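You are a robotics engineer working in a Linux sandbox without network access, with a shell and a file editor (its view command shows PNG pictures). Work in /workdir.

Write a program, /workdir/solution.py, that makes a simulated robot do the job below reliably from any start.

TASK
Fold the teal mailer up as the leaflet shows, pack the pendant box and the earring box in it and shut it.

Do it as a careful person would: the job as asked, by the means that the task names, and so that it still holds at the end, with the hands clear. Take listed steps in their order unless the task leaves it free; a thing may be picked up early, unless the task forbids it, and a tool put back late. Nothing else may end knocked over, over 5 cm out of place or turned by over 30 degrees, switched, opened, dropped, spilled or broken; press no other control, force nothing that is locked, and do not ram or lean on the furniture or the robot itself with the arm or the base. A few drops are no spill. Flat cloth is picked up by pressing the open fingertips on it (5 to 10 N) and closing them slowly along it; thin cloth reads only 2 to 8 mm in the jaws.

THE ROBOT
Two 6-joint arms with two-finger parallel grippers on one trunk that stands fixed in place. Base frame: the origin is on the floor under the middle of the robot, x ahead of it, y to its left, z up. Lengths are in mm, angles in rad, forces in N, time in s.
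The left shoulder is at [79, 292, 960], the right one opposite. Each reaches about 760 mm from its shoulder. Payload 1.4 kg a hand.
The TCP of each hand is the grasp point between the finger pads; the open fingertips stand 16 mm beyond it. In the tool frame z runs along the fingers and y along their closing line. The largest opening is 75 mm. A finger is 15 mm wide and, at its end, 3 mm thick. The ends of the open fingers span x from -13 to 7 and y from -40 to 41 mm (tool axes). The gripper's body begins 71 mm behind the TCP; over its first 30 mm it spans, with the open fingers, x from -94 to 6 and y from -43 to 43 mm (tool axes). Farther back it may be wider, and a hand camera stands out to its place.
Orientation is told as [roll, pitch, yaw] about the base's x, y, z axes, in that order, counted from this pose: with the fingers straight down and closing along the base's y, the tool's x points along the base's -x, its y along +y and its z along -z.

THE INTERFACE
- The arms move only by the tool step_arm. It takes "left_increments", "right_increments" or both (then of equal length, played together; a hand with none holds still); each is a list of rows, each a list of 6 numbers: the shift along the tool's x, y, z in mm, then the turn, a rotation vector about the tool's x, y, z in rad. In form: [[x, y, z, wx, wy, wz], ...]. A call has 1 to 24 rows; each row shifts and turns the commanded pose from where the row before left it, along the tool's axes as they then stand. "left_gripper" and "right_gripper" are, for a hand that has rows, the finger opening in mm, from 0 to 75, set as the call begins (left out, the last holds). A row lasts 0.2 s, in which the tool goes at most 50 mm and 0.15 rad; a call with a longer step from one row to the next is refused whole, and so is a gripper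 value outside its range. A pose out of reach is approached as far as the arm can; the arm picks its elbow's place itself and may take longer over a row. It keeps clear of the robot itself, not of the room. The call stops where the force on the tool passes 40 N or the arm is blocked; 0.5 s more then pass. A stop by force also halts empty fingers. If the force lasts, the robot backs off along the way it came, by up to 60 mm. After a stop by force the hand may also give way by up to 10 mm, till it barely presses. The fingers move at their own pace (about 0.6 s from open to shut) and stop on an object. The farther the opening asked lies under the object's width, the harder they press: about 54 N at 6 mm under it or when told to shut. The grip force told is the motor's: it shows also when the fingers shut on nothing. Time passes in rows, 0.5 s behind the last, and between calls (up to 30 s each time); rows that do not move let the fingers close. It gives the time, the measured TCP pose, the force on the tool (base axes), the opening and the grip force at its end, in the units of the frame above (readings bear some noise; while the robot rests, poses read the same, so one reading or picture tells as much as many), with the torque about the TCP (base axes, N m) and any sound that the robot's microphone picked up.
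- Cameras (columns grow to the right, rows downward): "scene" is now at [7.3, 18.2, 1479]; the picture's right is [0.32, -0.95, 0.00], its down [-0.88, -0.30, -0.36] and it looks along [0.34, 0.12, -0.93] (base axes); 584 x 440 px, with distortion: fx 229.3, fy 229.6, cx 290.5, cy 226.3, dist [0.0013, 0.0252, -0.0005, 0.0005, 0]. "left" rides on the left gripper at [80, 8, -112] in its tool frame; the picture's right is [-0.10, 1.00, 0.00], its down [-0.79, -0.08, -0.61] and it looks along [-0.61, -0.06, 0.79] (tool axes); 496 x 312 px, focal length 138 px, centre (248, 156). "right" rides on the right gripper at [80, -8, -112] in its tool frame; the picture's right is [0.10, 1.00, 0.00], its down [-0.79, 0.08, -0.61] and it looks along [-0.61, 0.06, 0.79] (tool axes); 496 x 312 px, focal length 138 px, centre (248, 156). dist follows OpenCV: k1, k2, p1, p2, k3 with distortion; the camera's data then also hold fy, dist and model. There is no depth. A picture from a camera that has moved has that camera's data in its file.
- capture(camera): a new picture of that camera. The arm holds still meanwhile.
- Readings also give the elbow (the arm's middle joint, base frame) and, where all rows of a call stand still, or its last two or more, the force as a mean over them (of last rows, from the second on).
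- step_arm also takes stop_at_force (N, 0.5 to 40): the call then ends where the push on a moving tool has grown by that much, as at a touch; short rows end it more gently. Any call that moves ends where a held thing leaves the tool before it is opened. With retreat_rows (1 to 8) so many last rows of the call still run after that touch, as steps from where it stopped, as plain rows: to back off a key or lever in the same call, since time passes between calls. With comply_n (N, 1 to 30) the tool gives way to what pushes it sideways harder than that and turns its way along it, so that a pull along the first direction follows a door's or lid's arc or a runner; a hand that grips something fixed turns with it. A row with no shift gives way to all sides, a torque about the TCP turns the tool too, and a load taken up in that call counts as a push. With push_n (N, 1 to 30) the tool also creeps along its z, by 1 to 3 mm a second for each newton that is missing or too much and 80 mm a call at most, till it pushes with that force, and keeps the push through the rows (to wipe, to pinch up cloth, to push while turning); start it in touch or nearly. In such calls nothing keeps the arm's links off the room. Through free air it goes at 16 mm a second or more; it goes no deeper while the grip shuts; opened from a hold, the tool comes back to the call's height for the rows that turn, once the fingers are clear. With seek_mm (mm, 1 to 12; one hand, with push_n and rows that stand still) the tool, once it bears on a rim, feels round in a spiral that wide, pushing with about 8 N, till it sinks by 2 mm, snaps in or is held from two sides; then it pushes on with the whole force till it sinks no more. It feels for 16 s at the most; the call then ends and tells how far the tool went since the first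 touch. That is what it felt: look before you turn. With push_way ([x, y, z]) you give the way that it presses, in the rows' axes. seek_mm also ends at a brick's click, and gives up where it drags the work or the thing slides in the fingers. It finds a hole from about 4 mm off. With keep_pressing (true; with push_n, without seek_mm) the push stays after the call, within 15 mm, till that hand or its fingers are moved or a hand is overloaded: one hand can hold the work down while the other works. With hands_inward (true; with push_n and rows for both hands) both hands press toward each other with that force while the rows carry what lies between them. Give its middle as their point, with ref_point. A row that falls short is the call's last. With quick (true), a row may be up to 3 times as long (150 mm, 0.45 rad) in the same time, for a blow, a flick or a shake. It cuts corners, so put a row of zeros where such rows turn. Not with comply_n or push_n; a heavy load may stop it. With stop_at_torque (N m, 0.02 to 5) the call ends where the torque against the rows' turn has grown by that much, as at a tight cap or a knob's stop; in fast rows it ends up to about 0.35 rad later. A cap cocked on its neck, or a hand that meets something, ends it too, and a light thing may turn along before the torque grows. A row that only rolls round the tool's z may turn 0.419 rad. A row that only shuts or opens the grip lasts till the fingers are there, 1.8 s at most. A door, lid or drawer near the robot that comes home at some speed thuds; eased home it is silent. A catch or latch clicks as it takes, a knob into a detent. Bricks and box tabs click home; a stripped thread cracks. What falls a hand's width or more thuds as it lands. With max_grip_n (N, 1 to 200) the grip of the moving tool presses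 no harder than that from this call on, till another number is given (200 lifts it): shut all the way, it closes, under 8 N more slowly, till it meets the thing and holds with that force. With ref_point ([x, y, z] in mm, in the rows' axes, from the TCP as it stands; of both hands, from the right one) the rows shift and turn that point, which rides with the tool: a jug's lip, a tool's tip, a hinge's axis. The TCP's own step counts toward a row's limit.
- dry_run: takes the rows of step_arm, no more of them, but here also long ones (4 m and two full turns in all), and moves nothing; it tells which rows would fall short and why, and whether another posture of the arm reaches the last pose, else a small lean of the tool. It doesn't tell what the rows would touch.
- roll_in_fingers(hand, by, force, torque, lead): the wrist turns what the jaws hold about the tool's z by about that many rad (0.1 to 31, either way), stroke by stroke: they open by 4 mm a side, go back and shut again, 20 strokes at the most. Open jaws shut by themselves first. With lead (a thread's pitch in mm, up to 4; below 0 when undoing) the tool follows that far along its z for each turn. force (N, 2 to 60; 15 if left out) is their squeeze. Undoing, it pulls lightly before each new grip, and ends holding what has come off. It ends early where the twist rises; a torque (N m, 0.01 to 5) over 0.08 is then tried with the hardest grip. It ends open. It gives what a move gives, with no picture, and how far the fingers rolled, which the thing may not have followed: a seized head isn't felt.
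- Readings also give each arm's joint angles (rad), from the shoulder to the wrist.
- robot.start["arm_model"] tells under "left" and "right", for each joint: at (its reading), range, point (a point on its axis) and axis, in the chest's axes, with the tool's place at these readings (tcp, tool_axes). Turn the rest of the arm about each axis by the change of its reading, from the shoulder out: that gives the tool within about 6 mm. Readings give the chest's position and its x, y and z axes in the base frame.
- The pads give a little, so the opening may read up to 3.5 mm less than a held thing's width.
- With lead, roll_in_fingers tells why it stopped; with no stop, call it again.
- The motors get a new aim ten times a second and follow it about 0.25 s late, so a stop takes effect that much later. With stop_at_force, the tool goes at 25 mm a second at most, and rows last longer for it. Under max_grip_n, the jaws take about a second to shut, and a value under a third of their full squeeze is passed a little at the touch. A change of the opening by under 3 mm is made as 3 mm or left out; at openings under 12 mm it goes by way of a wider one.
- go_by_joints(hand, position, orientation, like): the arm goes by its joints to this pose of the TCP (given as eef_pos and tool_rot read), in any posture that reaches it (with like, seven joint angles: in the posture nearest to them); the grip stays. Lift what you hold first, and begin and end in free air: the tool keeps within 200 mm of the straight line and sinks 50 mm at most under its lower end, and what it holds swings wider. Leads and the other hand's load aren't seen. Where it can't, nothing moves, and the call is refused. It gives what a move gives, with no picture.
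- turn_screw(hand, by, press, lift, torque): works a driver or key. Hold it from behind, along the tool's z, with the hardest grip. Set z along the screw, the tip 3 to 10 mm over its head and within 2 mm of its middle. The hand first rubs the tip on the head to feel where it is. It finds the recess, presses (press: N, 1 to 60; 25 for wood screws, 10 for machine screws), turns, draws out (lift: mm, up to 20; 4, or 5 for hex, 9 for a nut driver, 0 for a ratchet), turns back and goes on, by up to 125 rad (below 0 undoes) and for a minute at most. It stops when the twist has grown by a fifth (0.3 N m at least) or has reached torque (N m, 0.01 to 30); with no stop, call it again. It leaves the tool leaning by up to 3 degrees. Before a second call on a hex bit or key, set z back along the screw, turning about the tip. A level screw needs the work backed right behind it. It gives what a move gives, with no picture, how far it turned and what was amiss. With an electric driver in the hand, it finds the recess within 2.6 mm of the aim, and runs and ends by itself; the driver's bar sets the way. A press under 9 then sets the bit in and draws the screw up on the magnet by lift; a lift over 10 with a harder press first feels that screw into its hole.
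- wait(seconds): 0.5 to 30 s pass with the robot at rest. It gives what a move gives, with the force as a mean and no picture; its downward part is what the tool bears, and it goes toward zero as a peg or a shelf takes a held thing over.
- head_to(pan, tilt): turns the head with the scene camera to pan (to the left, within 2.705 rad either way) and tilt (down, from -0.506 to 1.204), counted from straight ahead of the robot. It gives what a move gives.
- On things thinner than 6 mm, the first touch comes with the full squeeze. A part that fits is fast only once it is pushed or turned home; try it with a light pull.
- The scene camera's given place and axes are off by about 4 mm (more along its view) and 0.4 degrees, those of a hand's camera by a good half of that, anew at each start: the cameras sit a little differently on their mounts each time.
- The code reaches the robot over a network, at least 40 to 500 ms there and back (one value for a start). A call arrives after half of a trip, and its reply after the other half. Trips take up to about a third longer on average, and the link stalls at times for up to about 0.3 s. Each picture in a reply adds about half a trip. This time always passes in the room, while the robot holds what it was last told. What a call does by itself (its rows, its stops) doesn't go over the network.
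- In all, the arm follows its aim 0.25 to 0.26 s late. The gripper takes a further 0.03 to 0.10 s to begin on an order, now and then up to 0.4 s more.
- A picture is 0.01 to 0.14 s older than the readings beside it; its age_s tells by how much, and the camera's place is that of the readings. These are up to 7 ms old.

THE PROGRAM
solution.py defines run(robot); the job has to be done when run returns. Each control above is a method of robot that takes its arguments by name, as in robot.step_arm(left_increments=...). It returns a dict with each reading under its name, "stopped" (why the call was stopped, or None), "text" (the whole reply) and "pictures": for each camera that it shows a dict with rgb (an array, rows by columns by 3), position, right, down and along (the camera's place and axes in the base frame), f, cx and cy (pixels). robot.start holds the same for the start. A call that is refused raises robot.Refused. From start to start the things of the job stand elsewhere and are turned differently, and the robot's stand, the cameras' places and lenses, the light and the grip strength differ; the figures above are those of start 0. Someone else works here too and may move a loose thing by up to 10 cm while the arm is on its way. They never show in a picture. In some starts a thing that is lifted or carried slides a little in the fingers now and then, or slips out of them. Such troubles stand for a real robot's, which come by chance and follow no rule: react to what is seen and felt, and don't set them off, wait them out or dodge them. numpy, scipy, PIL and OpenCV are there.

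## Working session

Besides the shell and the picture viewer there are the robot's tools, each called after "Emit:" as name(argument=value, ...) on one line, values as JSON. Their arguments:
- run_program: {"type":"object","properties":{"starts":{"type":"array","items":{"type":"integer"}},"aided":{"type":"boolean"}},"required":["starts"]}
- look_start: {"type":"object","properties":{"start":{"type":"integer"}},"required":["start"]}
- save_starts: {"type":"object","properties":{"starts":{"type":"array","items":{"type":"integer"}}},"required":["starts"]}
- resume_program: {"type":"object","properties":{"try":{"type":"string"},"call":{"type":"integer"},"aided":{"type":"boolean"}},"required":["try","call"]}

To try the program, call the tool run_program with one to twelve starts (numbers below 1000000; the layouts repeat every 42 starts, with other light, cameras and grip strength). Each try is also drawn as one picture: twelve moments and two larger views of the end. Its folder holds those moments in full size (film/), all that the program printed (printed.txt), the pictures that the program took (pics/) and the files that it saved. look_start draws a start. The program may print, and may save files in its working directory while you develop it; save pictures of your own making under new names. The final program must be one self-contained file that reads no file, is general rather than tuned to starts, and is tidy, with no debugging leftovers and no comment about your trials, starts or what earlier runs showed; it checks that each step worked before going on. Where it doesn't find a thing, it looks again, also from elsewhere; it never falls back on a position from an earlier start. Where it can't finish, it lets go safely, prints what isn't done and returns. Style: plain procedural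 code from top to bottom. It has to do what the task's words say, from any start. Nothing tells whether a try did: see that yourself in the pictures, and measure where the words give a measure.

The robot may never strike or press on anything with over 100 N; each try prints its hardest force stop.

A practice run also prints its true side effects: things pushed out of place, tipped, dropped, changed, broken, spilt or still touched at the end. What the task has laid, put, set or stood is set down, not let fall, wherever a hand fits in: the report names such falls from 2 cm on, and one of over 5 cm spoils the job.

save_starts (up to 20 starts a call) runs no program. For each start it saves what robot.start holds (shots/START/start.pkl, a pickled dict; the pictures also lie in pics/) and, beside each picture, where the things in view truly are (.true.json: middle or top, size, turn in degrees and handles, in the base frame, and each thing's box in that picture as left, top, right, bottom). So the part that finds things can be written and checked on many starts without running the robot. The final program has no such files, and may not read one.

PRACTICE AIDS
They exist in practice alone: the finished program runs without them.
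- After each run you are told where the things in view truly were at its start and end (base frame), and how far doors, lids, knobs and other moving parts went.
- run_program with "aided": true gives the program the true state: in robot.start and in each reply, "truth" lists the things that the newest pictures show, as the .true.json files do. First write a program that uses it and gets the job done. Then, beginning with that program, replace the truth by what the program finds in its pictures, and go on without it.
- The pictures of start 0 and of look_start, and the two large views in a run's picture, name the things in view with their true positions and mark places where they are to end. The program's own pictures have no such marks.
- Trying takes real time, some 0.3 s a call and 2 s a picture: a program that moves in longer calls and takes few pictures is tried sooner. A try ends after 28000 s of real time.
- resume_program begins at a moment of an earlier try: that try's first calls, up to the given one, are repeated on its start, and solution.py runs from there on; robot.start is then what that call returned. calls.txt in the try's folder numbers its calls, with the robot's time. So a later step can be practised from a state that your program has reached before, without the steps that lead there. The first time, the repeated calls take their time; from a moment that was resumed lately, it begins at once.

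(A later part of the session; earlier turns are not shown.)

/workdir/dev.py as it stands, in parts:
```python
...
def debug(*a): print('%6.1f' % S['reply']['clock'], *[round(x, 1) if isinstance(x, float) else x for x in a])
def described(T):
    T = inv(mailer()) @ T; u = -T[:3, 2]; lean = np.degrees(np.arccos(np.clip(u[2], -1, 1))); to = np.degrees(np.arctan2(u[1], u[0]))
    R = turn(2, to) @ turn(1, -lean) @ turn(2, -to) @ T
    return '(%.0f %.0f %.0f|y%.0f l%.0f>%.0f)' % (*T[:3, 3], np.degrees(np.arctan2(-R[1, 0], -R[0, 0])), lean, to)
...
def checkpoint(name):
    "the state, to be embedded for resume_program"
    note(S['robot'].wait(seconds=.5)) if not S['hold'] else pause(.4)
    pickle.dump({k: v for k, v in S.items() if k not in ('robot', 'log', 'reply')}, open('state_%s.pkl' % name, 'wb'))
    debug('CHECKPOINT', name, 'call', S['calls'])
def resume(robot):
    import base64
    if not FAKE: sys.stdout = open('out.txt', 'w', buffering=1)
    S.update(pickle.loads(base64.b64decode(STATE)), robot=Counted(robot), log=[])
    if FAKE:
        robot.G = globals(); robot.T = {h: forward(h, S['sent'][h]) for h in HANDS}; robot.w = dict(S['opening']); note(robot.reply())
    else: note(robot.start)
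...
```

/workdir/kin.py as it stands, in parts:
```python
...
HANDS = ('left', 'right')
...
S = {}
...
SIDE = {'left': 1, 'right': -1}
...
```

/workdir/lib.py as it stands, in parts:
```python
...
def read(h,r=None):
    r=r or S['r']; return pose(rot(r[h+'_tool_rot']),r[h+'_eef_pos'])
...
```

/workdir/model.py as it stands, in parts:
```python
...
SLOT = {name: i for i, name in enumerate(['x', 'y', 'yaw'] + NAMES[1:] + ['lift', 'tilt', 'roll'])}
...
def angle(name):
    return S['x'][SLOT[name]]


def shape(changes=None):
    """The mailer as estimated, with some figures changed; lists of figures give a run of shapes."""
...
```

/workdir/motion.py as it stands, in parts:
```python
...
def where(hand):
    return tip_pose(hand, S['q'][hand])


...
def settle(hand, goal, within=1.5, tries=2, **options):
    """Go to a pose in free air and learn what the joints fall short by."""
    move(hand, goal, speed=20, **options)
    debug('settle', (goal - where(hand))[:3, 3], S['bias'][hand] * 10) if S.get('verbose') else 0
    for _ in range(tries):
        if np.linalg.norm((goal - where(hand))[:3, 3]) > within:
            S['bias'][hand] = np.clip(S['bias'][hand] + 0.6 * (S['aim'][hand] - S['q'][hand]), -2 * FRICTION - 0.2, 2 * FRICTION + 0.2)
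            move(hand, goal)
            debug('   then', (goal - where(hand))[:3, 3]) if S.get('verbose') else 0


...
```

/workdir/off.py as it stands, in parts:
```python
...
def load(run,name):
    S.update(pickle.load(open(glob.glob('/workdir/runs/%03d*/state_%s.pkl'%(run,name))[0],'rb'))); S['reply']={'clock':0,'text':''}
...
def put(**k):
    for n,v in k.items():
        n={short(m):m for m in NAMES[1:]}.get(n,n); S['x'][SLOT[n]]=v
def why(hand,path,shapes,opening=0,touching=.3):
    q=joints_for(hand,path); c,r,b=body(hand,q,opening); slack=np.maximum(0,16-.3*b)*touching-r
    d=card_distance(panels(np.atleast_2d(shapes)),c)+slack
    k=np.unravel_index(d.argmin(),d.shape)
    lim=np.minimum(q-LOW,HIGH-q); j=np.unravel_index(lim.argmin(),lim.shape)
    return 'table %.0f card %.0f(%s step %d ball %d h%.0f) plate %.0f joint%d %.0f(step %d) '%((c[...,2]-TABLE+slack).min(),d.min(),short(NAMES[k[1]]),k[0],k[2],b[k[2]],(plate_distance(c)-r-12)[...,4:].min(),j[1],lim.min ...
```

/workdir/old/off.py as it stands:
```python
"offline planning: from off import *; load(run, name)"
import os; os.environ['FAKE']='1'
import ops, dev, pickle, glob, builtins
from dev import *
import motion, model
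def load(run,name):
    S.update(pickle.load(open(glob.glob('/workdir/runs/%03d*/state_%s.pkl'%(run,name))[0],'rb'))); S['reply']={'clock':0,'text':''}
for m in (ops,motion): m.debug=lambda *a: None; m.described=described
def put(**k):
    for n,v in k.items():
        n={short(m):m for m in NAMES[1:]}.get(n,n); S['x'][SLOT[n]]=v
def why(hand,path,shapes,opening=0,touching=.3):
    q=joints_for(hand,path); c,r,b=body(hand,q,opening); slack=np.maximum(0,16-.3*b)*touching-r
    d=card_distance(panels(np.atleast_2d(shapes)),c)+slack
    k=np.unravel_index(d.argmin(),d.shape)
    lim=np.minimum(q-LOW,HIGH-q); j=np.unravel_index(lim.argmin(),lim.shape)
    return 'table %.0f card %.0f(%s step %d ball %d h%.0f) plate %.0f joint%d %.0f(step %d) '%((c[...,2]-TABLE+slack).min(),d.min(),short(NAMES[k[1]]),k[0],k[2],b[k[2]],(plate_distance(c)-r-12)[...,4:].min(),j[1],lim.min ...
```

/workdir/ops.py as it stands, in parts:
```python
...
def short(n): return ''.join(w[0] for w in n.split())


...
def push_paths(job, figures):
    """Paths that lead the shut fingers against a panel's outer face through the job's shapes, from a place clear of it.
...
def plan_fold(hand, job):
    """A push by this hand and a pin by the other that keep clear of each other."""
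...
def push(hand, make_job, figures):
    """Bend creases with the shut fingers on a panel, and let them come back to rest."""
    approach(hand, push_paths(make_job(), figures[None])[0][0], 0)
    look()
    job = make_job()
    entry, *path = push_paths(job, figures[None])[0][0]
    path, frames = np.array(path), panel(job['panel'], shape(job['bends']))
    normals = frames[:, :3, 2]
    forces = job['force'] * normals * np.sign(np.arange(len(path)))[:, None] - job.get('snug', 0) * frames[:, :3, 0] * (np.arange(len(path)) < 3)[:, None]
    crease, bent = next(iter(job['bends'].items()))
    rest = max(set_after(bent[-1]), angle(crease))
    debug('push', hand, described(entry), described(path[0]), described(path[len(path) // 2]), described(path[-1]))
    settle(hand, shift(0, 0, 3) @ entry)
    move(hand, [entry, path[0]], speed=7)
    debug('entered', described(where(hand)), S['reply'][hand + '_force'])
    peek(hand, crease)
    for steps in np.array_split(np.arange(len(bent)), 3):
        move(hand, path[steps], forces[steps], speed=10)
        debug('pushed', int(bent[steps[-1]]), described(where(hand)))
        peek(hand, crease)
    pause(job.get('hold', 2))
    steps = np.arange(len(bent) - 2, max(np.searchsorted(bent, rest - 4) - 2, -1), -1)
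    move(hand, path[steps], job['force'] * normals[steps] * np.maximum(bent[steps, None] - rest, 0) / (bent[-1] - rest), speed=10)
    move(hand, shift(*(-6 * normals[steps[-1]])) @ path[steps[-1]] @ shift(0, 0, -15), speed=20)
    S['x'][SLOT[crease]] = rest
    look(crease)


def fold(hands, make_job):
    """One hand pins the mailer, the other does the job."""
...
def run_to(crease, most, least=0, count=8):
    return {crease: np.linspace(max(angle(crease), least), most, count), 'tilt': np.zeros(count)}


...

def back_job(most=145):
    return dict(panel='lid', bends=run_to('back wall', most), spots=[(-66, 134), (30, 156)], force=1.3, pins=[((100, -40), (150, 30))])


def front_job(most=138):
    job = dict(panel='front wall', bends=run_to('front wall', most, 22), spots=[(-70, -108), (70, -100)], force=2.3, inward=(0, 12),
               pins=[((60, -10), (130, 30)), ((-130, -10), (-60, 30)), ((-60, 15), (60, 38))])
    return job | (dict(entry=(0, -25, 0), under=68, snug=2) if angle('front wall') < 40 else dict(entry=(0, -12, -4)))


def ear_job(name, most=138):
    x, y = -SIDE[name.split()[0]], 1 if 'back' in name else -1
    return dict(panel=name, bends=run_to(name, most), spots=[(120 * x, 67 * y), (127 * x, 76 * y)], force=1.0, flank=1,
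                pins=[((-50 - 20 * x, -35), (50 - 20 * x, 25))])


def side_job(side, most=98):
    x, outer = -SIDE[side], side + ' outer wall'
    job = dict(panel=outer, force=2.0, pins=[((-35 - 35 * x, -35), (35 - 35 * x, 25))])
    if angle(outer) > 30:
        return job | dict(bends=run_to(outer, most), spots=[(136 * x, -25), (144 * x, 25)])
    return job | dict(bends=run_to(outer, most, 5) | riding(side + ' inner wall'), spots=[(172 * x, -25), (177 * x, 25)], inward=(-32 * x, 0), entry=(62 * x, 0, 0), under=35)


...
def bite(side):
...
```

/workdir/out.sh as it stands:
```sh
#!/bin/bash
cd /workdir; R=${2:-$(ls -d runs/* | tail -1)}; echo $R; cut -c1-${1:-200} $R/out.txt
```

View /workdir/tmp/a.png

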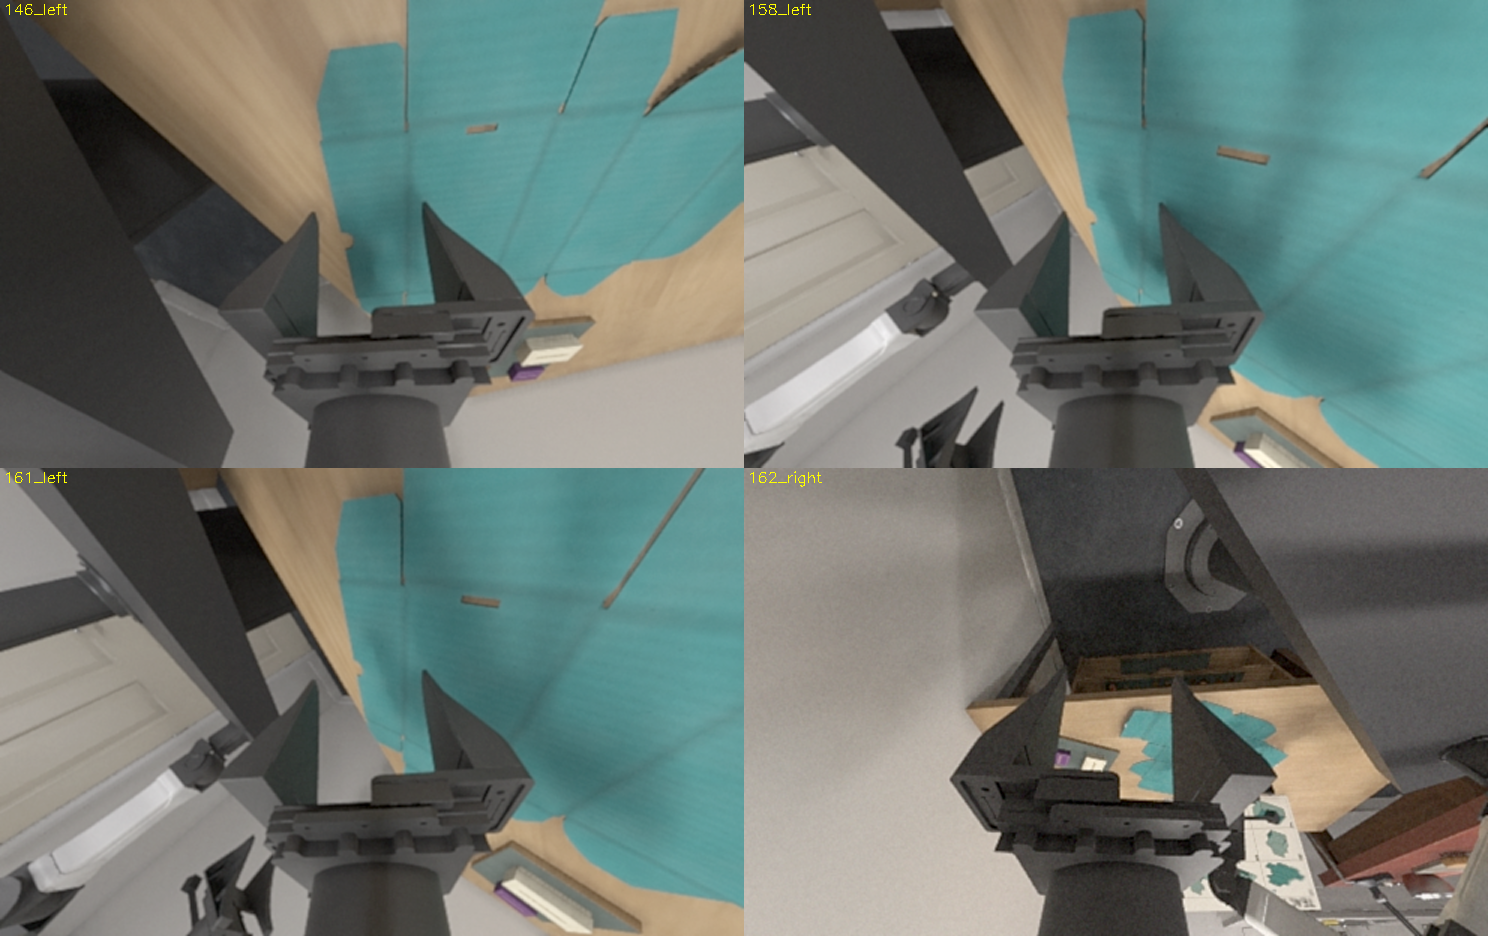

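```bash
cd /workdir && cat > tmp/p1.py <<'E'
import sys; sys.path.insert(0,'/workdir')
from off import *
import ops
load(59,'f')
print(S['x'][:22])
x0=S['x'].copy()
for P in eval(sys.argv[1]):
 S['x']=x0.copy()
 if P: S['x'][:3]=P
 print(P)
 for n in ('left back ear','left front ear','right back ear','right front ear'):
  job=ear_job(n)
  for h in HANDS:
    t=time.time(); m,h,hold,f=plan_fold(h,job); P=push_paths(job,f[None])[0][0]
    print(short(n),h,'%.0f'%m,hold[3:],[described(T) for T in P[[1,4,8]]],why(h,P,np.vstack([shape(),shape(job['bends'])])))
  S['x'][SLOT[n]]=75
E
python3 tmp/p1.py "[None]" > tmp/o1 & python3 tmp/p1.py "[(410,50,-82)]" > tmp/o2; wait; cat tmp/o1 tmp/o2
```

```text
[446.4 102.7 -76.   67.7  74.6   1.1   0.7   1.8  -2.    0.9  -1.6  17.5  19.    1.2  -1.7  -1.1   0.8  14.7  -0.1  -0.    0.6  -0. ]
None
lbe left 8 [57.5  2. ] ['(-126 65 18|y69 l61>171)', '(-114 30 28|y97 l56>-157)', '(-67 29 28|y155 l35>-76)'] table 17 card 4(lbe step 1 ball 25 h13) plate 82 joint2 15(step 0) board 220
lbe right -100 [44.1 -1.2] ['(-125 115 9|y13 l66>-92)', '(-168 64 23|y11 l61>-76)', '(-66 33 32|y-18 l81>-115)'] table 5 card -14(fw step 1 ball 9 h200) plate 15 joint2 1(step 0) board 235
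lfe left 10 [20.9  2.2] ['(-127 -68 17|y134 l48>-154)', '(-112 -32 32|y127 l45>-151)', '(-67 -32 32|y138 l22>-160)'] table 15 card 4(lfe step 2 ball 23 h7) plate 14 joint2 24(step 0) board 292
lfe right -46 [-30.  25.] ['(-123 -70 20|y166 l31>-65)', '(-112 -38 33|y123 l48>-85)', '(-73 -33 35|y29 l37>-119)'] table 18 card 1(lfe step 3 ball 43 h38) plate 31 joint2 8(step 8) board 288
rbe left -66 [-61.    1.9] ['(126 112 6|y15 l54>-104)', '(136 42 23|y-27 l45>-127)', '(69 27 27|y-24 l45>-150)'] table 8 card -8(rbe step 0 ball 62 h74) plate 111 joint2 25(step 0) board 45
rbe right 5 [-55.   -5.8] ['(127 69 17|y124 l54>-15)', '(117 31 27|y83 l39>-59)', '(65 31 27|y52 l34>-78)'] table 10 card 3(rbe step 1 ball 32 h20) plate 135 joint2 13(step 0) board 32
rfe left -41 [-66.  -30.1] ['(124 -73 19|y-68 l13>-105)', '(114 -37 34|y-29 l22>-82)', '(70 -34 35|y-15 l11>-119)'] table 18 card 2(rfe step 8 ball 37 h28) plate 83 joint2 16(step 5) board 148
rfe right 14 [-19.9 -16.2] ['(127 -63 20|y10 l51>-69)', '(113 -32 32|y25 l52>-52)', '(67 -32 32|y73 l51>-23)'] table 18 card 5(rfe step 7 ball 14 h2) plate 25 joint5 22(step 0) board 83
[446.4 102.7 -76.   67.7  74.6   1.1   0.7   1.8  -2.    0.9  -1.6  17.5  19.    1.2  -1.7  -1.1   0.8  14.7  -0.1  -0.    0.6  -0. ]
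(410, 50, -82)
lbe left 11 [70.  -4.3] ['(-127 64 19|y72 l58>167)', '(-114 29 29|y93 l60>-151)', '(-66 29 29|y159 l38>-85)'] table 18 card 4(lbe step 1 ball 25 h13) plate 28 joint2 15(step 0) board 239
lbe right -89 [57.1 -6.1] ['(-124 115 7|y159 l67>-81)', '(-118 34 27|y158 l79>-104)', '(-67 32 28|y145 l72>-107)'] table -7 card -12(lfe step 6 ball 70 h98) plate -4 joint2 -3(step 2) board 195
lfe left 7 [29.9 -6.2] ['(-127 -69 20|y-45 l53>-175)', '(-114 -34 34|y-40 l38>176)', '(-66 -35 34|y-40 l49>155)'] table 17 card 3(lfe step 5 ball 36 h20) plate 10 joint5 7(step 1) board 279
lfe right -16 [-12.9   4.1] ['(-122 -71 18|y-154 l19>-75)', '(-117 -40 31|y-157 l37>-66)', '(-76 -30 35|y-175 l37>-105)'] table 18 card 1(lfe step 1 ball 43 h38) plate 3 joint2 18(step 8) board 266
rbe left -74 [-55.7 -20.3] ['(126 107 9|y14 l42>-115)', '(134 42 27|y-3 l45>-119)', '(68 29 31|y-34 l27>-117)'] table 8 card -12(rlw step 0 ball 74 h98) plate 82 joint2 18(step 0) board 31
rbe right 11 [-20.1  -6. ] ['(127 67 19|y94 l64>-3)', '(113 29 30|y89 l63>-2)', '(64 31 29|y56 l62>-38)'] table 18 card 4(rbe step 1 ball 26 h13) plate 103 joint2 22(step 0) board 15
rfe left -72 [-4.2 -5. ] ['(122 -63 19|y-9 l45>-74)', '(112 -37 30|y-4 l57>-78)', '(89 -16 39|y4 l66>-85)'] table 17 card -3(fw step 8 ball 55 h62) plate -0 joint2 -1(step 1) board 173
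rfe right 12 [-21.7  -5.8] ['(125 -65 16|y37 l55>-39)', '(112 -33 30|y44 l53>-55)', '(68 -33 30|y66 l39>-13)'] table 14 card 4(rfe step 1 ball 24 h7) plate 19 joint2 23(step 0) board 129
```

```bash
cd /workdir && cat > x2.py <<'E'
from dev import *
def job(robot):
    resume(robot)
    for n in ('left back ear', 'left front ear'): fold(['left'], lambda: ear_job(n))
    for n in ('right back ear', 'right front ear'): fold(['right'], lambda: ear_job(n))
    checkpoint('g')
    fold(['left'], lambda: side_job('left'))
    checkpoint('h')
    bite('left')
    checkpoint('i')
E
python3 embed.py 059_start57 f && ./mk.sh kin.py model.py motion.py vision.py ops.py dev.py state.py x2.py && python3 fake.py 15 | grep -v 'settle\|pushed\|entered' | cut -c1-200
```

```text
059_start57 call 248
   0.0 plan left left back ear push 11.2 pin 8.2
  12.2 pin right (58 2 5|y70 l56>-22)
  16.5 push left (-127 76 16|y92 l60>173) (-127 65 19|y92 l60>173) (-103 23 30|y126 l45>-148) (-66 30 29|y165 l37>-101)
  32.7 plan left left front ear push 10.7 pin 13.8
  41.4 pin right (22 -5 5|y102 l21>-47)
  45.1 push left (-128 -79 14|y134 l49>-155) (-127 -68 19|y134 l49>-155) (-101 -27 36|y117 l59>-147) (-67 -32 34|y95 l54>-149)
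  58.3 plan right right back ear push 4.5 pin 13.3
  74.8 pin left (-19 -6 7|y-22 l35>174)
  78.9 push right (127 81 15|y95 l59>-19) (127 70 18|y95 l59>-19) (103 23 31|y76 l67>-47) (64 31 28|y76 l58>-50)
  91.7 plan right right front ear push 14.0 pin 14.0
  98.4 pin left (-22 -5 5|y8 l16>178)
 102.3 push right (127 -73 15|y6 l53>-64) (126 -62 19|y6 l53>-64) (103 -27 34|y32 l55>-51) (68 -32 32|y49 l52>-30)
 116.4 CHECKPOINT g call 308
 116.4 plan left left outer wall push 10.4 pin 13.5
 128.8 pin right (40 -3 6|y98 l25>-52)
 132.7 push left (-238 -4 4|y98 l62>-169) (-176 -4 4|y98 l62>-169) (-131 -4 54|y96 l47>-176) (-89 -4 52|y76 l52>-158)
 149.8 CHECKPOINT h call 324
 149.8 bite left mark 4.6 pin 10.7 [ 0.6 11.4 -4.8 -1.1 36.8]
 157.7 pin right (53 -26 5|y66 l22>-83)
 161.4 biting 60.0 (-179 -4 75|y93 l38>-161) (-179 -4 75|y93 l38>-161)
 163.5 biting 60.0 (-125 -4 90|y93 l38>-161) (-125 -4 90|y93 l38>-161)
 165.4 biting 60.0 (-83 -4 77|y93 l38>-161) (-83 -4 77|y93 l38>-161)
 167.1 biting 50.0 (-74 -4 64|y92 l25>-152) (-74 -4 64|y92 l25>-152)
 168.6 biting 45.0 (-74 -5 52|y91 l16>-134) (-74 -5 52|y91 l16>-134)
 170.1 biting 36.0 (-79 -5 40|y90 l11>-90) (-79 -5 40|y90 l11>-90)
 171.2 biting 25.0 (-84 -5 30|y90 l11>-90) (-84 -5 30|y90 l11>-90)
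 172.3 biting 12.0 (-90 -5 25|y90 l11>-90) (-90 -5 24|y90 l11>-90)
 173.6 squeezed 2.6 0 (-90 -5 25|y90 l11>-90) [0, 0, 0]
 174.9 squeezed 2.6 0 (-90 -5 25|y90 l11>-90) [0, 0, 0]
 179.4 CHECKPOINT i call 344
 179.4 END real 60 cpu 59
calls 96 cpu 61
```

Emit:
resume_program(try="059_start57", call=248, aided=true)

```text
start 57: the program ran to its end; ended at 626 s after 193 calls; force stops 0; side effects: parcel is still touched; picture: runs/060_start57/film.png
truly, at the start (base frame, mm): teal mailer middle [446.0, 45.0, 741.0], turned -75.0 degrees; pendant box middle [646.0, -106.0, 762.0], turned -159.0 degrees; teal mailer inside top [450.0, 46.0, 743.0], turned -75.0 degrees; earring box middle [674.0, -192.0, 761.0], turned -159.0 degrees; teal mailer left front ear middle [339.0, 133.0, 741.0], turned to -0.0 degrees (shut 90.0, open 0.0); teal mailer front wall middle [366.0, 24.0, 741.0], turned to 0.0 degrees (shut 90.0, open 0.0); teal mailer left outer wall middle [415.0, 166.0, 741.0], turned to -0.0 degrees (shut 90.0, open 0.0); teal mailer left wall top middle [406.0, 200.0, 741.0], turned to -0.0 degrees (shut 90.0, open 0.0); teal mailer left inner wall middle [398.0, 233.0, 741.0], turned to -0.0 degrees (shut 90.0, open 0.0); teal mailer left back ear middle [497.0, 175.0, 741.0], turned to 0.0 degrees (shut 90.0, open 0.0); teal mailer right front ear middle [396.0, -84.0, 741.0], turned to -0.0 degrees (shut 90.0, open 0.0); teal mailer back wall middle [527.0, 66.0, 741.0], turned to -0.0 degrees (shut 90.0, open 0.0); teal mailer right outer wall middle [478.0, -76.0, 741.0], turned to -0.0 degrees (shut 90.0, open 0.0); teal mailer left lid wing middle [579.0, 188.0, 741.0], turned to 0.0 degrees (shut 90.0, open 0.0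); teal mailer right wall top middle [487.0, -110.0, 741.0], turned to -0.0 degrees (shut 90.0, open 0.0); teal mailer right back ear middle [554.0, -43.0, 741.0], turned to 0.0 degrees (shut 90.0, open 0.0)
truly, at the end (base frame, mm): teal mailer middle [448.0, 96.0, 741.0], turned -77.0 degrees; pendant box middle [646.0, -106.0, 762.0], turned -159.0 degrees; teal mailer inside top [452.0, 97.0, 743.0], turned -77.0 degrees; earring box middle [674.0, -192.0, 761.0], turned -159.0 degrees; teal mailer left inner wall middle [425.0, 194.0, 815.0], turned to 67.1 degrees (shut 90.0, open 0.0); teal mailer right back ear middle [516.0, 14.0, 779.0], turned to 77.6 degrees (shut 90.0, open 0.0); teal mailer right outer wall middle [477.0, -26.0, 742.0], turned to 0.2 degrees (shut 90.0, open 0.0); teal mailer right front ear middle [423.0, -8.0, 779.0], turned to 77.5 degrees (shut 90.0, open 0.0); teal mailer left front ear middle [379.0, 177.0, 779.0], turned to 76.6 degrees (shut 90.0, open 0.0); teal mailer left outer wall middle [422.0, 203.0, 768.0], turned to 56.9 degrees (shut 90.0, open 0.0); teal mailer back wall middle [513.0, 111.0, 769.0], turned to 60.4 degrees (shut 90.0, open 0.0); teal mailer left back ear middle [472.0, 198.0, 779.0], turned to 78.5 degrees (shut 90.0, open 0.0); teal mailer front wall middle [382.0, 80.0, 768.0], turned to 59.3 degrees (shut 90.0, open 0.0); teal mailer right wall top middle [485.0, -60.0, 742.0], turned to 0.6 degrees (shut 90.0, open 0.0); teal mailer left lid wing middle [521.0, 220.0, 844.0], turned to 19.8 degrees (shut 90.0, open 0.0); teal mailer right inner wall middle [492.0, -92.0, 749.0], turned to 13.2 degrees (shut 90.0, open 0.0)
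truly, parts that move: teal mailer left front ear turns from 90 (shut) to 0 (open) degrees: -0 at the start, -0 to 140.8 on the way, 76.6 at the end; teal mailer front wall turns from 90 (shut) to 0 (open) degrees: 0 at the start, 0 to 125.5 on the way, 59.3 at the end; teal mailer left outer wall turns from 90 (shut) to 0 (open) degrees: -0 at the start, -0.1 to 102.9 on the way, 56.9 at the end; teal mailer left wall top turns from 90 (shut) to 0 (open) degrees: -0 at the start, -0 to 56.5 on the way, 28.8 at the end; teal mailer left inner wall turns from 90 (shut) to 0 (open) degrees: -0 at the start, -0 to 122.9 on the way, 67.1 at the end; teal mailer left back ear turns from 90 (shut) to 0 (open) degrees: 0 at the start, -6.4 to 140.7 on the way, 78.5 at the end; teal mailer right front ear turns from 90 (shut) to 0 (open) degrees: -0 at the start, -0 to 138.5 on the way, 77.5 at the end; teal mailer back wall turns from 90 (shut) to 0 (open) degrees: -0 at the start, -0 to 139 on the way, 60.4 at the end
```

```bash
cd /workdir && ./out.sh 200 | grep -v 'settle\|   then'
```

```text
runs/060_start57
 371.3 plan left left back ear push 11.2 pin 8.2
 394.4 pin right (61 -3 -6|y68 l54>-21)
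 402.0 push left (-126 77 15|y66 l61>172) (-126 65 18|y66 l61>172) (-103 24 30|y112 l49>-148) (-66 31 28|y141 l40>-88)
 405.4 entered (-127 67 17|y66 l61>172) [3.6, 2.1, -1.6]
 407.4 pushed 39 (-122 38 26|y90 l58>-172)
         peek lbe 42
 410.1 pushed 98 (-86 21 34|y121 l45>-134)
         peek bw 68 lbe 102
 412.8 pushed 138 (-57 36 36|y141 l41>-92)
         peek bw 62 lbe 140
 420.2   look 246/306 lbe 78  WRONG fw 63(70)
 420.2 plan left left front ear push 8.8 pin 13.8
 436.6 pin right (24 -5 -2|y37 l14>-46)
 443.9 push left (-125 -81 16|y135 l49>-156) (-125 -70 20|y135 l49>-156) (-100 -28 36|y92 l56>176) (-67 -34 34|y86 l54>-179)
 448.4 entered (-126 -67 20|y136 l48>-155) [-0.6, -0.3, -2.3]
         peek lfe 2
 450.5 pushed 39 (-122 -39 31|y109 l54>-174)
         peek fw 71 lfe 41
 452.5 pushed 98 (-86 -24 39|y87 l56>176)
         peek fw 67 lfe 100
 453.8 pushed 138 (-67 -38 33|y86 l55>180)
         peek fw 59 lfe 139
 459.4   look 244/272 lfe 77  
 459.4 plan right right back ear push 2.2 pin 12.5
 477.3 pin left (-43 -22 1|y71 l17>176)
 484.6 push right (127 86 6|y95 l54>-20) (127 75 8|y95 l54>-20) (102 28 33|y78 l35>-31) (65 36 29|y48 l40>-68)
 488.6 entered (126 73 6|y95 l53>-19) [4.3, 1.1, -1.3]
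 490.3 pushed 39 (125 43 22|y90 l40>-20)
         peek bw 64 rbe 35
 492.2 pushed 98 (91 23 32|y70 l34>-41)
         peek rbe 94
 494.5 pushed 138 (68 35 27|y48 l39>-69)
         peek rbe 137
 501.2   look 275/322 rbe 78  
 501.2 plan right right front ear push 13.4 pin 14.3
 514.0 pin left (-22 -5 0|y56 l9>-145)
 522.3 push right (126 -78 12|y27 l60>-59) (126 -67 18|y27 l60>-59) (102 -33 38|y37 l55>-45) (68 -37 35|y43 l52>-35)
 526.6 entered (125 -65 19|y27 l60>-59) [-0.9, 0.2, -2.6]
         peek rfe 2
 528.2 pushed 39 (119 -43 34|y33 l58>-52)
         peek fw 75 rfe 33
 529.8 pushed 98 (89 -27 44|y40 l55>-41)
         peek fw 67 rfe 100
 531.1 pushed 138 (66 -36 39|y43 l53>-34)
         peek fw 60 rfe 137
 536.7   look 236/313 rfe 78  
 538.7 CHECKPOINT g call 369
 538.7 plan left left outer wall push 12.7 pin 13.9
 557.2 pin right (38 -12 -1|y94 l19>-36)
 564.0 push left (-239 1 5|y94 l61>-168) (-177 1 5|y94 l61>-168) (-132 1 54|y121 l61>-147) (-92 1 54|y128 l27>-131)
 568.2 entered (-177 -0 5|y94 l62>-168) [0.5, 2.1, -2.3]
         peek low 6 lwt 5 liw 24
 570.0 pushed 31 (-158 -4 38|y109 l69>-158)
         peek low 32 lwt 3 liw 18
 572.0 pushed 71 (-112 2 69|y123 l56>-146)
         peek lfe 82 lbe 84 low 78
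 574.3 pushed 98 (-84 8 62|y128 l30>-134)
         peek fw 58 bw 62 lfe 119 lbe 127 low 103 lwt 2 at 449,97,741,-76 t0
 581.1   look 302/369 bw 61 lfe 77 lbe 78 low 55  
 583.6 CHECKPOINT h call 399
 583.6 bite left mark 5.7 pin 12.0 [ 0.3  9.5 -0.1 -0.3 38.1]
 596.2 pin right (58 1 -2|y121 l37>-27)
 602.8 biting 60.6 (-174 -1 76|y93 l39>-165) (-174 0 77|y93 l39>-165)
 605.0 biting 60.6 (-125 -0 90|y93 l39>-165) (-124 0 90|y93 l39>-165)
         peek lfe 83 lbe 84 low 80
 607.0 biting 60.6 (-84 -2 77|y93 l39>-165) (-83 0 77|y93 l39>-165)
         peek lfe 106 lbe 107 low 98 lwt 8 liw 27
 608.9 biting 51.6 (-71 0 68|y92 l26>-158) (-73 0 64|y92 l25>-157)
         peek lfe 110 lbe 114 low 101 lwt 24 liw 40
 610.7 biting 45.6 (-69 0 54|y91 l16>-143) (-74 -0 52|y91 l15>-140)
         peek lfe 108 lbe 108 low 99 lwt 55 liw 43
 612.2 biting 35.7 (-76 1 41|y90 l9>-96) (-79 -0 40|y90 l10>-90)
         peek lfe 91 lbe 90 low 90 liw 79
 613.5 biting 24.6 (-85 1 31|y90 l10>-91) (-84 -0 30|y90 l10>-90)
         peek lfe 89 lwt 54 liw 104
 615.2 biting 19.8 (-86 1 28|y90 l10>-96) (-90 -0 25|y90 l10>-90)
         peek lwt 52 liw 111
 617.1 squeezed 18.0 8.8 (-87 1 27|y90 l10>-95) [-1.4, -0.9, 7.7]
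         peek liw 114
 618.5 squeezed 8.7 24.2 (-91 1 26|y90 l10>-91) [1.2, -1.1, 7.0]
         peek lwt 56 liw 123
         peek lwt 46 liw 116
 622.5   look 273/329 fw 59 lfe 77 lbe 78 low 57 lwt 29 liw 67  WRONG lwt 92(29) liw -0(67)
 625.5 CHECKPOINT i call 441
 625.5 END real 373 cpu 61
```

```bash
cd /workdir && cat > tmp/p1.py <<'E'
import sys; sys.path.insert(0,'/workdir')
from off import *
import ops
load(59,'d')
def show(h,job):
    m,h,hold,f=plan_fold(h,job); P=push_paths(job,f[None])[0][0]
    print(short(job['panel']),h,'%.0f'%m,hold,[described(T) for T in P[[1,4,8]]],why(h,P,np.vstack([shape(),shape(job['bends'])])))
if sys.argv[1]=='a':
  for k in (165,170):
    show('left',back_job(k)|dict(pins=[((135,-40),(152,40))]))
    show('left',back_job(k)|dict(pins=[((135,-40),(152,40))],spots=[(-66,120),(30,135)]))
else:
  put(bw=90)
  for h in HANDS: show(h,front_job(168)|dict(pins=[((120,-40),(152,40)),((-152,-40),(-120,40))]))
  put(fw=90)
  for n in ('left back ear','left front ear','right back ear','right front ear'):
    show(n.split()[0],ear_job(n,156)); S['x'][SLOT[n]]=88
E
python3 tmp/p1.py a > tmp/o1 & python3 tmp/p1.py b > tmp/o2; wait; cat tmp/o1 tmp/o2
```

```text
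l left 6 [-29.9 -98.3  29.  142.5  -7.3] ['(-66 121 73|y122 l72>171)', '(-65 41 100|y96 l35>164)', '(-66 -43 31|y59 l46>-169)'] table 10 card 3(l step 1 ball 31 h20) plate 37 joint2 15(step 0) board 285
l left 5 [ -18.4 -119.    37.7  143.    -3.9] ['(-66 109 56|y108 l70>170)', '(-66 45 80|y88 l68>162)', '(-66 -22 27|y48 l50>-155)'] table 8 card 3(l step 1 ball 31 h20) plate 57 joint2 17(step 0) board 282
l left 7 [-34.6 -81.7  19.1 143.2 -10.6] ['(-65 120 72|y95 l82>172)', '(-64 38 99|y93 l67>176)', '(-65 -44 21|y38 l32>156)'] table 18 card 3(l step 2 ball 31 h20) plate 83 joint4 7(step 0) board 272
l left 6 [-12.6 -95.6  29.  141.9 -10.5] ['(-65 108 57|y98 l76>171)', '(-65 43 80|y88 l73>173)', '(-65 -25 19|y78 l62>179)'] table 9 card 3(l step 1 ball 31 h20) plate 59 joint4 13(step 0) board 281
fw left 7 [ 23.6 -88.8  57.9 142.   37.5] ['(0 -108 9|y-5 l31>-73)', '(1 -59 51|y-8 l59>-78)', '(0 -10 13|y25 l42>-57)'] table 12 card 3(fw step 1 ball 26 h13) plate 11 joint2 23(step 8) board 142
fw right 8 [  23.9  111.7   26.1 -142.8   11.5] ['(22 -109 10|y175 l38>-51)', '(22 -60 52|y176 l37>-47)', '(22 -9 15|y-168 l43>-21)'] table 12 card 3(fw step 1 ball 27 h13) plate 11 joint2 42(step 0) board 81
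lbe left 10 [ -70.1 -106.1    7.5   70.   -13.6] ['(-125 60 19|y93 l57>-176)', '(-109 21 18|y116 l53>-155)', '(-59 33 18|y120 l67>-143)'] table 15 card 4(lbe step 1 ball 26 h13) plate 38 joint3 12(step 8) board 273
lfe left 8 [-268.4  -97.8   31.    63.    -2.4] ['(-125 -58 25|y160 l34>-166)', '(-109 -21 25|y167 l32>-157)', '(-61 -31 25|y138 l43>-177)'] table 27 card 4(lfe step 1 ball 23 h7) plate 33 joint5 18(step 4) board 291
rbe right 5 [-70.9 133.   22.5 -21.4  -3.6] ['(126 65 24|y77 l55>-25)', '(110 20 25|y71 l67>-28)', '(59 33 25|y57 l72>-36)'] table 13 card 3(rbe step 1 ball 32 h20) plate 152 joint2 21(step 0) board 27
rfe right 5 [-71.6 131.8  21.9 -49.3  -3.1] ['(121 -55 21|y-4 l28>-66)', '(109 -26 21|y-1 l19>-22)', '(64 -33 21|y25 l40>15)'] table 22 card 5(rfe step 4 ball 14 h2) plate 113 joint5 14(step 0) board 49
```

```bash
cd /workdir && python3 - <<'E'
s=open('ops.py').read()
a=s.index("def back_job"); b=s.index("def side_job")
s=s[:a]+"""STRIPS = [((135, -40), (150, 40)), ((-150, -40), (-135, 40))]


def back_job(most=168):
    return dict(panel='lid', bends=run_to('back wall', most, count=10), spots=[(-66, 128), (30, 150)], force=1.3, pins=STRIPS[:1])


def front_job(most=168):
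    job = dict(panel='front wall', bends=run_to('front wall', most, 22, 10), spots=[(-70, -108), (70, -100)], force=2.3, inward=(0, 12), pins=STRIPS)
    return job | (dict(entry=(0, -25, 0), under=68, snug=2) if angle('front wall') < 40 else dict(entry=(0, -12, -4)))


def upright_job(wall):
    y = 1 if 'back' in wall else -1
    return dict(panel=wall, bends=run_to(wall, 94, count=4), spots=[(-75, 90 * y), (75, 102 * y)], force=1.0, pins=[((-60, -25), (60, 25))])


def ear_job(name, most=156):
    x, y = -SIDE[name.split()[0]], 1 if 'back' in name else -1
    return dict(panel=name, bends=run_to(name, most, count=9), spots=[(120 * x, 65 * y), (127 * x, 72 * y)], force=1.0, flank=1,
                pins=[((-50 - 20 * x, -35), (50 - 20 * x, 25))])


"""+s[b:]
s=s.replace("np.array_split(np.arange(len(bent)), 3)","np.array_split(np.arange(len(bent)), 4)")
s=s.replace("""    debug('settle', (goal - where(hand))[:3, 3], S['bias'][hand] * 10) if S.get('verbose') else 0\n""","")
open('ops.py','w').write(s)
s=open('motion.py').read()
s=''.join(l for l in s.splitlines(True) if "S.get('verbose')" not in l)
open('motion.py','w').write(s)
E
cat > x2.py <<'E'
from dev import *
def job(robot):
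    resume(robot)
    fold(['left'], back_job)
    checkpoint('e')
    fold(HANDS, front_job)
    checkpoint('f')
    for n in ('left back ear', 'left front ear'): fold(['left'], lambda: ear_job(n))
    for n in ('right back ear', 'right front ear'): fold(['right'], lambda: ear_job(n))
    checkpoint('g')
    fold(['left'], lambda: side_job('left'))
    checkpoint('h')
E
python3 embed.py 059_start57 d && ./mk.sh kin.py model.py motion.py vision.py ops.py dev.py state.py x2.py && python3 fake.py 15 | grep -v 'settle\|pushed\|entered' | cut -c1-200
```

```text
059_start57 call 187
   0.0 plan left lid push 5.8 pin 13.5
  10.5 pin right (142 -6 5|y36 l25>-35)
  12.8 push left (-66 125 60|y92 l84>173) (-66 116 67|y92 l84>173) (-66 17 87|y83 l62>163) (-66 -37 24|y85 l51>-177)
  31.2 CHECKPOINT e call 203
  31.2 plan left front wall push 10.7 pin 12.1
  31.2 plan right front wall push 7.2 pin 13.1
  40.1 pin right (140 11 7|y94 l53>-18)
  48.7 push left (-0 -133 13|y-5 l37>-64) (-0 -108 13|y-5 l37>-64) (-0 -43 51|y19 l49>-102) (-0 -9 14|y3 l41>-110)
  65.7 CHECKPOINT f call 220
  65.7 plan left left back ear push 8.0 pin 6.0
  81.3 pin right (68 -6 5|y-5 l18>-21)
  85.0 push left (-125 69 23|y98 l17>180) (-125 57 22|y98 l17>180) (-102 17 18|y104 l54>-157) (-60 31 19|y120 l69>-142)
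  99.5 plan left left front ear push 4.0 pin 7.6
 107.0 pin right (70 -7 5|y0 l14>-35)
 110.7 push left (-123 -65 22|y155 l29>-110) (-123 -53 20|y155 l29>-110) (-102 -19 17|y127 l36>-130) (-63 -30 18|y96 l69>-168)
 127.4 plan right right back ear push 1.4 pin -18.0
 141.2 pin left (-69 15 7|y97 l53>166)
 148.4 push right (126 74 18|y20 l37>-23) (126 62 17|y20 l37>-23) (104 16 12|y11 l36>-22) (59 30 13|y1 l27>-81)
 163.1 plan right right front ear push 7.0 pin 8.1
 178.1 pin left (-49 6 5|y0 l22>-127)
 181.4 push right (120 -65 20|y4 l35>-78) (120 -53 19|y4 l35>-78) (101 -21 15|y37 l41>-28) (65 -31 16|y67 l57>-9)
 198.2 CHECKPOINT g call 285
 198.2 plan left left outer wall push 9.3 pin 7.2
 217.1 pin right (46 5 5|y-173 l25>-44)
 221.2 push left (-239 1 4|y103 l60>-166) (-177 1 4|y103 l60>-166) (-134 1 53|y144 l50>-151) (-91 1 53|y143 l48>-149)
 238.0 CHECKPOINT h call 303
 238.0 END real 89 cpu 90
calls 116 cpu 90
```

Emit:
resume_program(try="059_start57", call=187, aided=true)

```text
start 57: the program ran to its end; ended at 589 s after 226 calls; force stops 0; side effects: parcel is still touched; picture: runs/061_start57/film.png
truly, at the start (base frame, mm): teal mailer middle [446.0, 45.0, 741.0], turned -75.0 degrees; pendant box middle [646.0, -106.0, 762.0], turned -159.0 degrees; teal mailer inside top [450.0, 46.0, 743.0], turned -75.0 degrees; earring box middle [674.0, -192.0, 761.0], turned -159.0 degrees; teal mailer left front ear middle [339.0, 133.0, 741.0], turned to -0.0 degrees (shut 90.0, open 0.0); teal mailer front wall middle [366.0, 24.0, 741.0], turned to 0.0 degrees (shut 90.0, open 0.0); teal mailer left outer wall middle [415.0, 166.0, 741.0], turned to -0.0 degrees (shut 90.0, open 0.0); teal mailer left wall top middle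 [406.0, 200.0, 741.0], turned to -0.0 degrees (shut 90.0, open 0.0); teal mailer left inner wall middle [398.0, 233.0, 741.0], turned to -0.0 degrees (shut 90.0, open 0.0); teal mailer left back ear middle [497.0, 175.0, 741.0], turned to 0.0 degrees (shut 90.0, open 0.0); teal mailer right front ear middle [396.0, -84.0, 741.0], turned to -0.0 degrees (shut 90.0, open 0.0); teal mailer back wall middle [527.0, 66.0, 741.0], turned to -0.0 degrees (shut 90.0, open 0.0); teal mailer right outer wall middle [478.0, -76.0, 741.0], turned to -0.0 degrees (shut 90.0, open 0.0); teal mailer left lid wing middle [579.0, 188.0, 741.0], turned to 0.0 degrees (shut 90.0, open 0.0); teal mailer right wall top middle [487.0, -110.0, 741.0], turned to -0.0 degrees (shut 90.0, open 0.0); teal mailer right back ear middle [554.0, -43.0, 741.0], turned to 0.0 degrees (shut 90.0, open 0.0)
truly, at the end (base frame, mm): teal mailer middle [482.0, 98.0, 741.0], turned -104.0 degrees; pendant box middle [646.0, -106.0, 762.0], turned -159.0 degrees; teal mailer inside top [486.0, 97.0, 743.0], turned -104.0 degrees; earring box middle [674.0, -192.0, 761.0], turned -159.0 degrees; teal mailer left wall top middle [515.0, 229.0, 793.0], turned to 1.4 degrees (shut 90.0, open 0.0); teal mailer left inner wall middle [518.0, 241.0, 824.0], turned to 17.0 degrees (shut 90.0, open 0.0); teal mailer right front ear middle [396.0, 27.0, 776.0], turned to 92.2 degrees (shut 90.0, open 0.0); teal mailer front wall middle [406.0, 117.0, 757.0], turned to 29.4 degrees (shut 90.0, open 0.0); teal mailer left outer wall middle [510.0, 208.0, 766.0], turned to 50.7 degrees (shut 90.0, open 0.0); teal mailer right back ear middle [504.0, -3.0, 779.0], turned to 83.7 degrees (shut 90.0, open 0.0); teal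 mailer back wall middle [547.0, 81.0, 769.0], turned to 61.5 degrees (shut 90.0, open 0.0); teal mailer left front ear middle [439.0, 200.0, 776.0], turned to 93.2 degrees (shut 90.0, open 0.0); teal mailer right outer wall middle [452.0, -24.0, 742.0], turned to 0.2 degrees (shut 90.0, open 0.0); teal mailer left back ear middle [549.0, 174.0, 779.0], turned to 87.7 degrees (shut 90.0, open 0.0); teal mailer right wall top middle [443.0, -57.0, 742.0], turned to 0.8 degrees (shut 90.0, open 0.0); teal mailer lid middle [585.0, 72.0, 841.0], turned to -0.1 degrees (shut 90.0, open 0.0)
truly, parts that move: teal mailer left front ear turns from 90 (shut) to 0 (open) degrees: -0 at the start, -4.5 to 166.9 on the way, 93.2 at the end; teal mailer front wall turns from 90 (shut) to 0 (open) degrees: 0 at the start, 0 to 69.3 on the way, 29.4 at the end; teal mailer left outer wall turns from 90 (shut) to 0 (open) degrees: -0 at the start, -0 to 96.1 on the way, 50.7 at the end; teal mailer left wall top turns from 90 (shut) to 0 (open) degrees: -0 at the start, -0 to 5.2 on the way, 1.4 at the end; teal mailer left inner wall turns from 90 (shut) to 0 (open) degrees: -0 at the start, -0 to 22.7 on the way, 17 at the end; teal mailer left back ear turns from 90 (shut) to 0 (open) degrees: 0 at the start, -20.4 to 155.6 on the way, 87.7 at the end; teal mailer right front ear turns from 90 (shut) to 0 (open) degrees: -0 at the start, -0 to 161.6 on the way, 92.2 at the end; teal mailer back wall turns from 90 (shut) to 0 (open) degrees: -0 at the start, -0 to 145.7 on the way, 61.5 at the end
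```

```bash
cd /workdir && ./out.sh 200 | grep -v 'entered'
```

```text
runs/061_start57
 262.3 plan left lid push 5.8 pin 13.5
 280.4 pin right (147 -14 -3|y37 l22>-34)
 286.8 push left (-66 120 54|y83 l85>173) (-66 111 61|y83 l85>173) (-66 21 80|y67 l60>177) (-66 -29 24|y49 l54>-169)
 292.0 pushed 76 (-65 76 83|y78 l74>172)
         peek bw 79
 294.1 pushed 115 (-66 21 80|y68 l60>176)
         peek bw 116
 295.9 pushed 141 (-64 -6 62|y59 l55>-176)
         peek bw 137 l 6 lbe -2 rbe -2
 297.7 pushed 168 (-56 -0 42|y47 l58>-164)
         peek bw 142 l 4 lbe -11 rbe -11
 304.7   look 172/222 bw 84 l 1 lbe -7 rbe -7  WRONG lbe -3(-7) rbe -2(-7)
 306.9 CHECKPOINT e call 219
 306.9 plan left front wall push 10.4 pin 12.1
 306.9 plan right front wall push 7.5 pin 13.3
 330.4   look 170/188 at 437,95,741,-71 t0  
 334.4 pin right (145 10 1|y134 l46>-6)
 346.1   look 190/217 bw 82  
 346.1 push left (14 -133 12|y-4 l38>-67) (14 -108 12|y-4 l38>-67) (14 -45 51|y-34 l33>-77) (14 -9 15|y-38 l44>-79)
         peek at 439,96,741,-72 t0
 352.5 pushed 54 (9 -91 37|y-18 l33>-71)
         peek fw 36 row 2 at 449,99,745,-75 t2
 354.2 pushed 103 (2 -51 48|y-33 l32>-73)
         peek fw 63 bw 80 row -0 at 468,104,742,-83 t0
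 355.6 pushed 135 (5 -30 29|y-38 l34>-76)
         peek fw 69 at 476,105,742,-85 t0
 357.1 pushed 168 (8 -19 6|y-38 l41>-78)
         peek fw 67 at 479,106,742,-86 t0
 363.1   look 193/252 fw 37  
 365.4 CHECKPOINT f call 252
 365.4 plan left left back ear push 7.9 pin 10.6
 389.7 pin right (75 -11 -5|y81 l48>-25)
 398.6 push left (-127 78 13|y83 l61>-168) (-127 66 16|y83 l61>-168) (-104 21 25|y124 l51>-130) (-58 37 21|y138 l43>-90)
         peek lbe 0
 403.4 pushed 39 (-124 34 21|y107 l56>-149)
         peek bw 82 lbe 39
 405.2 pushed 78 (-102 14 25|y123 l51>-131)
         peek lbe 80
 406.9 pushed 117 (-76 19 29|y133 l46>-112)
         peek bw 76 lbe 118
 408.8 pushed 156 (-56 40 27|y138 l44>-91)
         peek bw 70 lbe 155
 414.9   look 337/385 lbe 88  
 414.9 plan left left front ear push 8.3 pin 11.0
 425.6   look 227/304 fw 35 lfe -4 at 485,94,759,-102 t19 off [-5.6  3.4 -0.2] WRONG fw 11(35) lfe 0(-4) rfe 13(1)
 432.3 pin right (77 -12 -7|y55 l39>-14)
 437.8   look 236/340 fw 34 lfe -0 at 485,98,741,-104 t0  
 437.8 push left (-126 -80 6|y133 l64>-121) (-126 -74 6|y133 l64>-121) (-101 -49 41|y92 l57>-145) (-59 -57 29|y59 l36>-106)
         peek lfe 2
 444.3 pushed 39 (-122 -54 27|y112 l65>-137)
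         peek fw 36 lfe 37
 446.2 pushed 78 (-100 -47 39|y92 l57>-145)
         peek lfe 78
 448.4 pushed 117 (-75 -51 40|y75 l44>-139)
         peek fw 33 lfe 122
 450.9 pushed 156 (-57 -63 26|y59 l35>-107)
         peek fw 30 lfe 166
 458.4   look 273/348 lfe 93  
 458.4 plan right right back ear push 9.9 pin 9.1
 469.8   look 267/343 at 483,98,741,-104 t0  
 474.1 pin left (-51 3 1|y62 l29>-142)
 483.8 push right (126 75 10|y133 l60>18) (126 64 14|y133 l60>18) (103 25 28|y72 l60>-37) (59 40 22|y46 l46>-50)
         peek rbe -2
 490.8 pushed 39 (125 32 17|y99 l61>-12)
         peek bw 65 rbe 35
 493.0 pushed 78 (105 19 25|y74 l59>-35)
         peek bw 58 rbe 64
 494.8 pushed 117 (74 23 30|y56 l56>-48)
         peek bw 55 rbe 111
 496.3 pushed 156 (54 43 30|y46 l48>-50)
         peek rbe 150
 502.3   look 239/326 bw 61 rbe 84  
 502.3 plan right right front ear push 4.9 pin 12.6
 514.8 pin left (-45 -8 1|y81 l26>-147)
 521.2 push right (127 -79 5|y73 l62>-28) (126 -73 5|y73 l62>-28) (101 -50 40|y84 l50>-49) (59 -58 27|y114 l24>-36)
         peek rfe 5
 527.1 pushed 39 (116 -56 32|y77 l58>-42)
         peek fw 33 rfe 41
 528.7 pushed 78 (95 -47 46|y85 l52>-48)
         peek rfe 82
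 530.4 pushed 117 (71 -48 46|y98 l41>-46)
         peek rfe 122
 532.6 pushed 156 (53 -54 30|y114 l26>-33)
         peek fw 31 rfe 161
 539.2   look 290/354 fw 29 rfe 92  
 541.1 CHECKPOINT g call 379
 541.1 plan left left outer wall push 8.2 pin 14.0
 561.7 pin right (40 -13 -3|y-130 l15>-39)
 568.5 push left (-239 -25 5|y118 l63>-143) (-177 -25 5|y118 l63>-143) (-134 -25 53|y163 l60>-135) (-91 -25 53|y162 l65>-139)
         peek low 7 lwt 4 liw 22
 575.9 pushed 18 (-166 -27 20|y134 l63>-140)
         peek low 16
 577.9 pushed 44 (-145 -26 47|y156 l61>-136)
         peek low 46 liw 17
 579.4 pushed 71 (-115 -27 56|y165 l61>-136)
         peek low 73 lwt 1
 580.7 pushed 98 (-91 -25 51|y162 l65>-140)
         peek lfe 96 lbe 102 low 96
 586.5   look 296/370 l -0 lfe 93 lbe 88 low 51  
 589.2 CHECKPOINT h call 413
 589.2 END real 457 cpu 89
```

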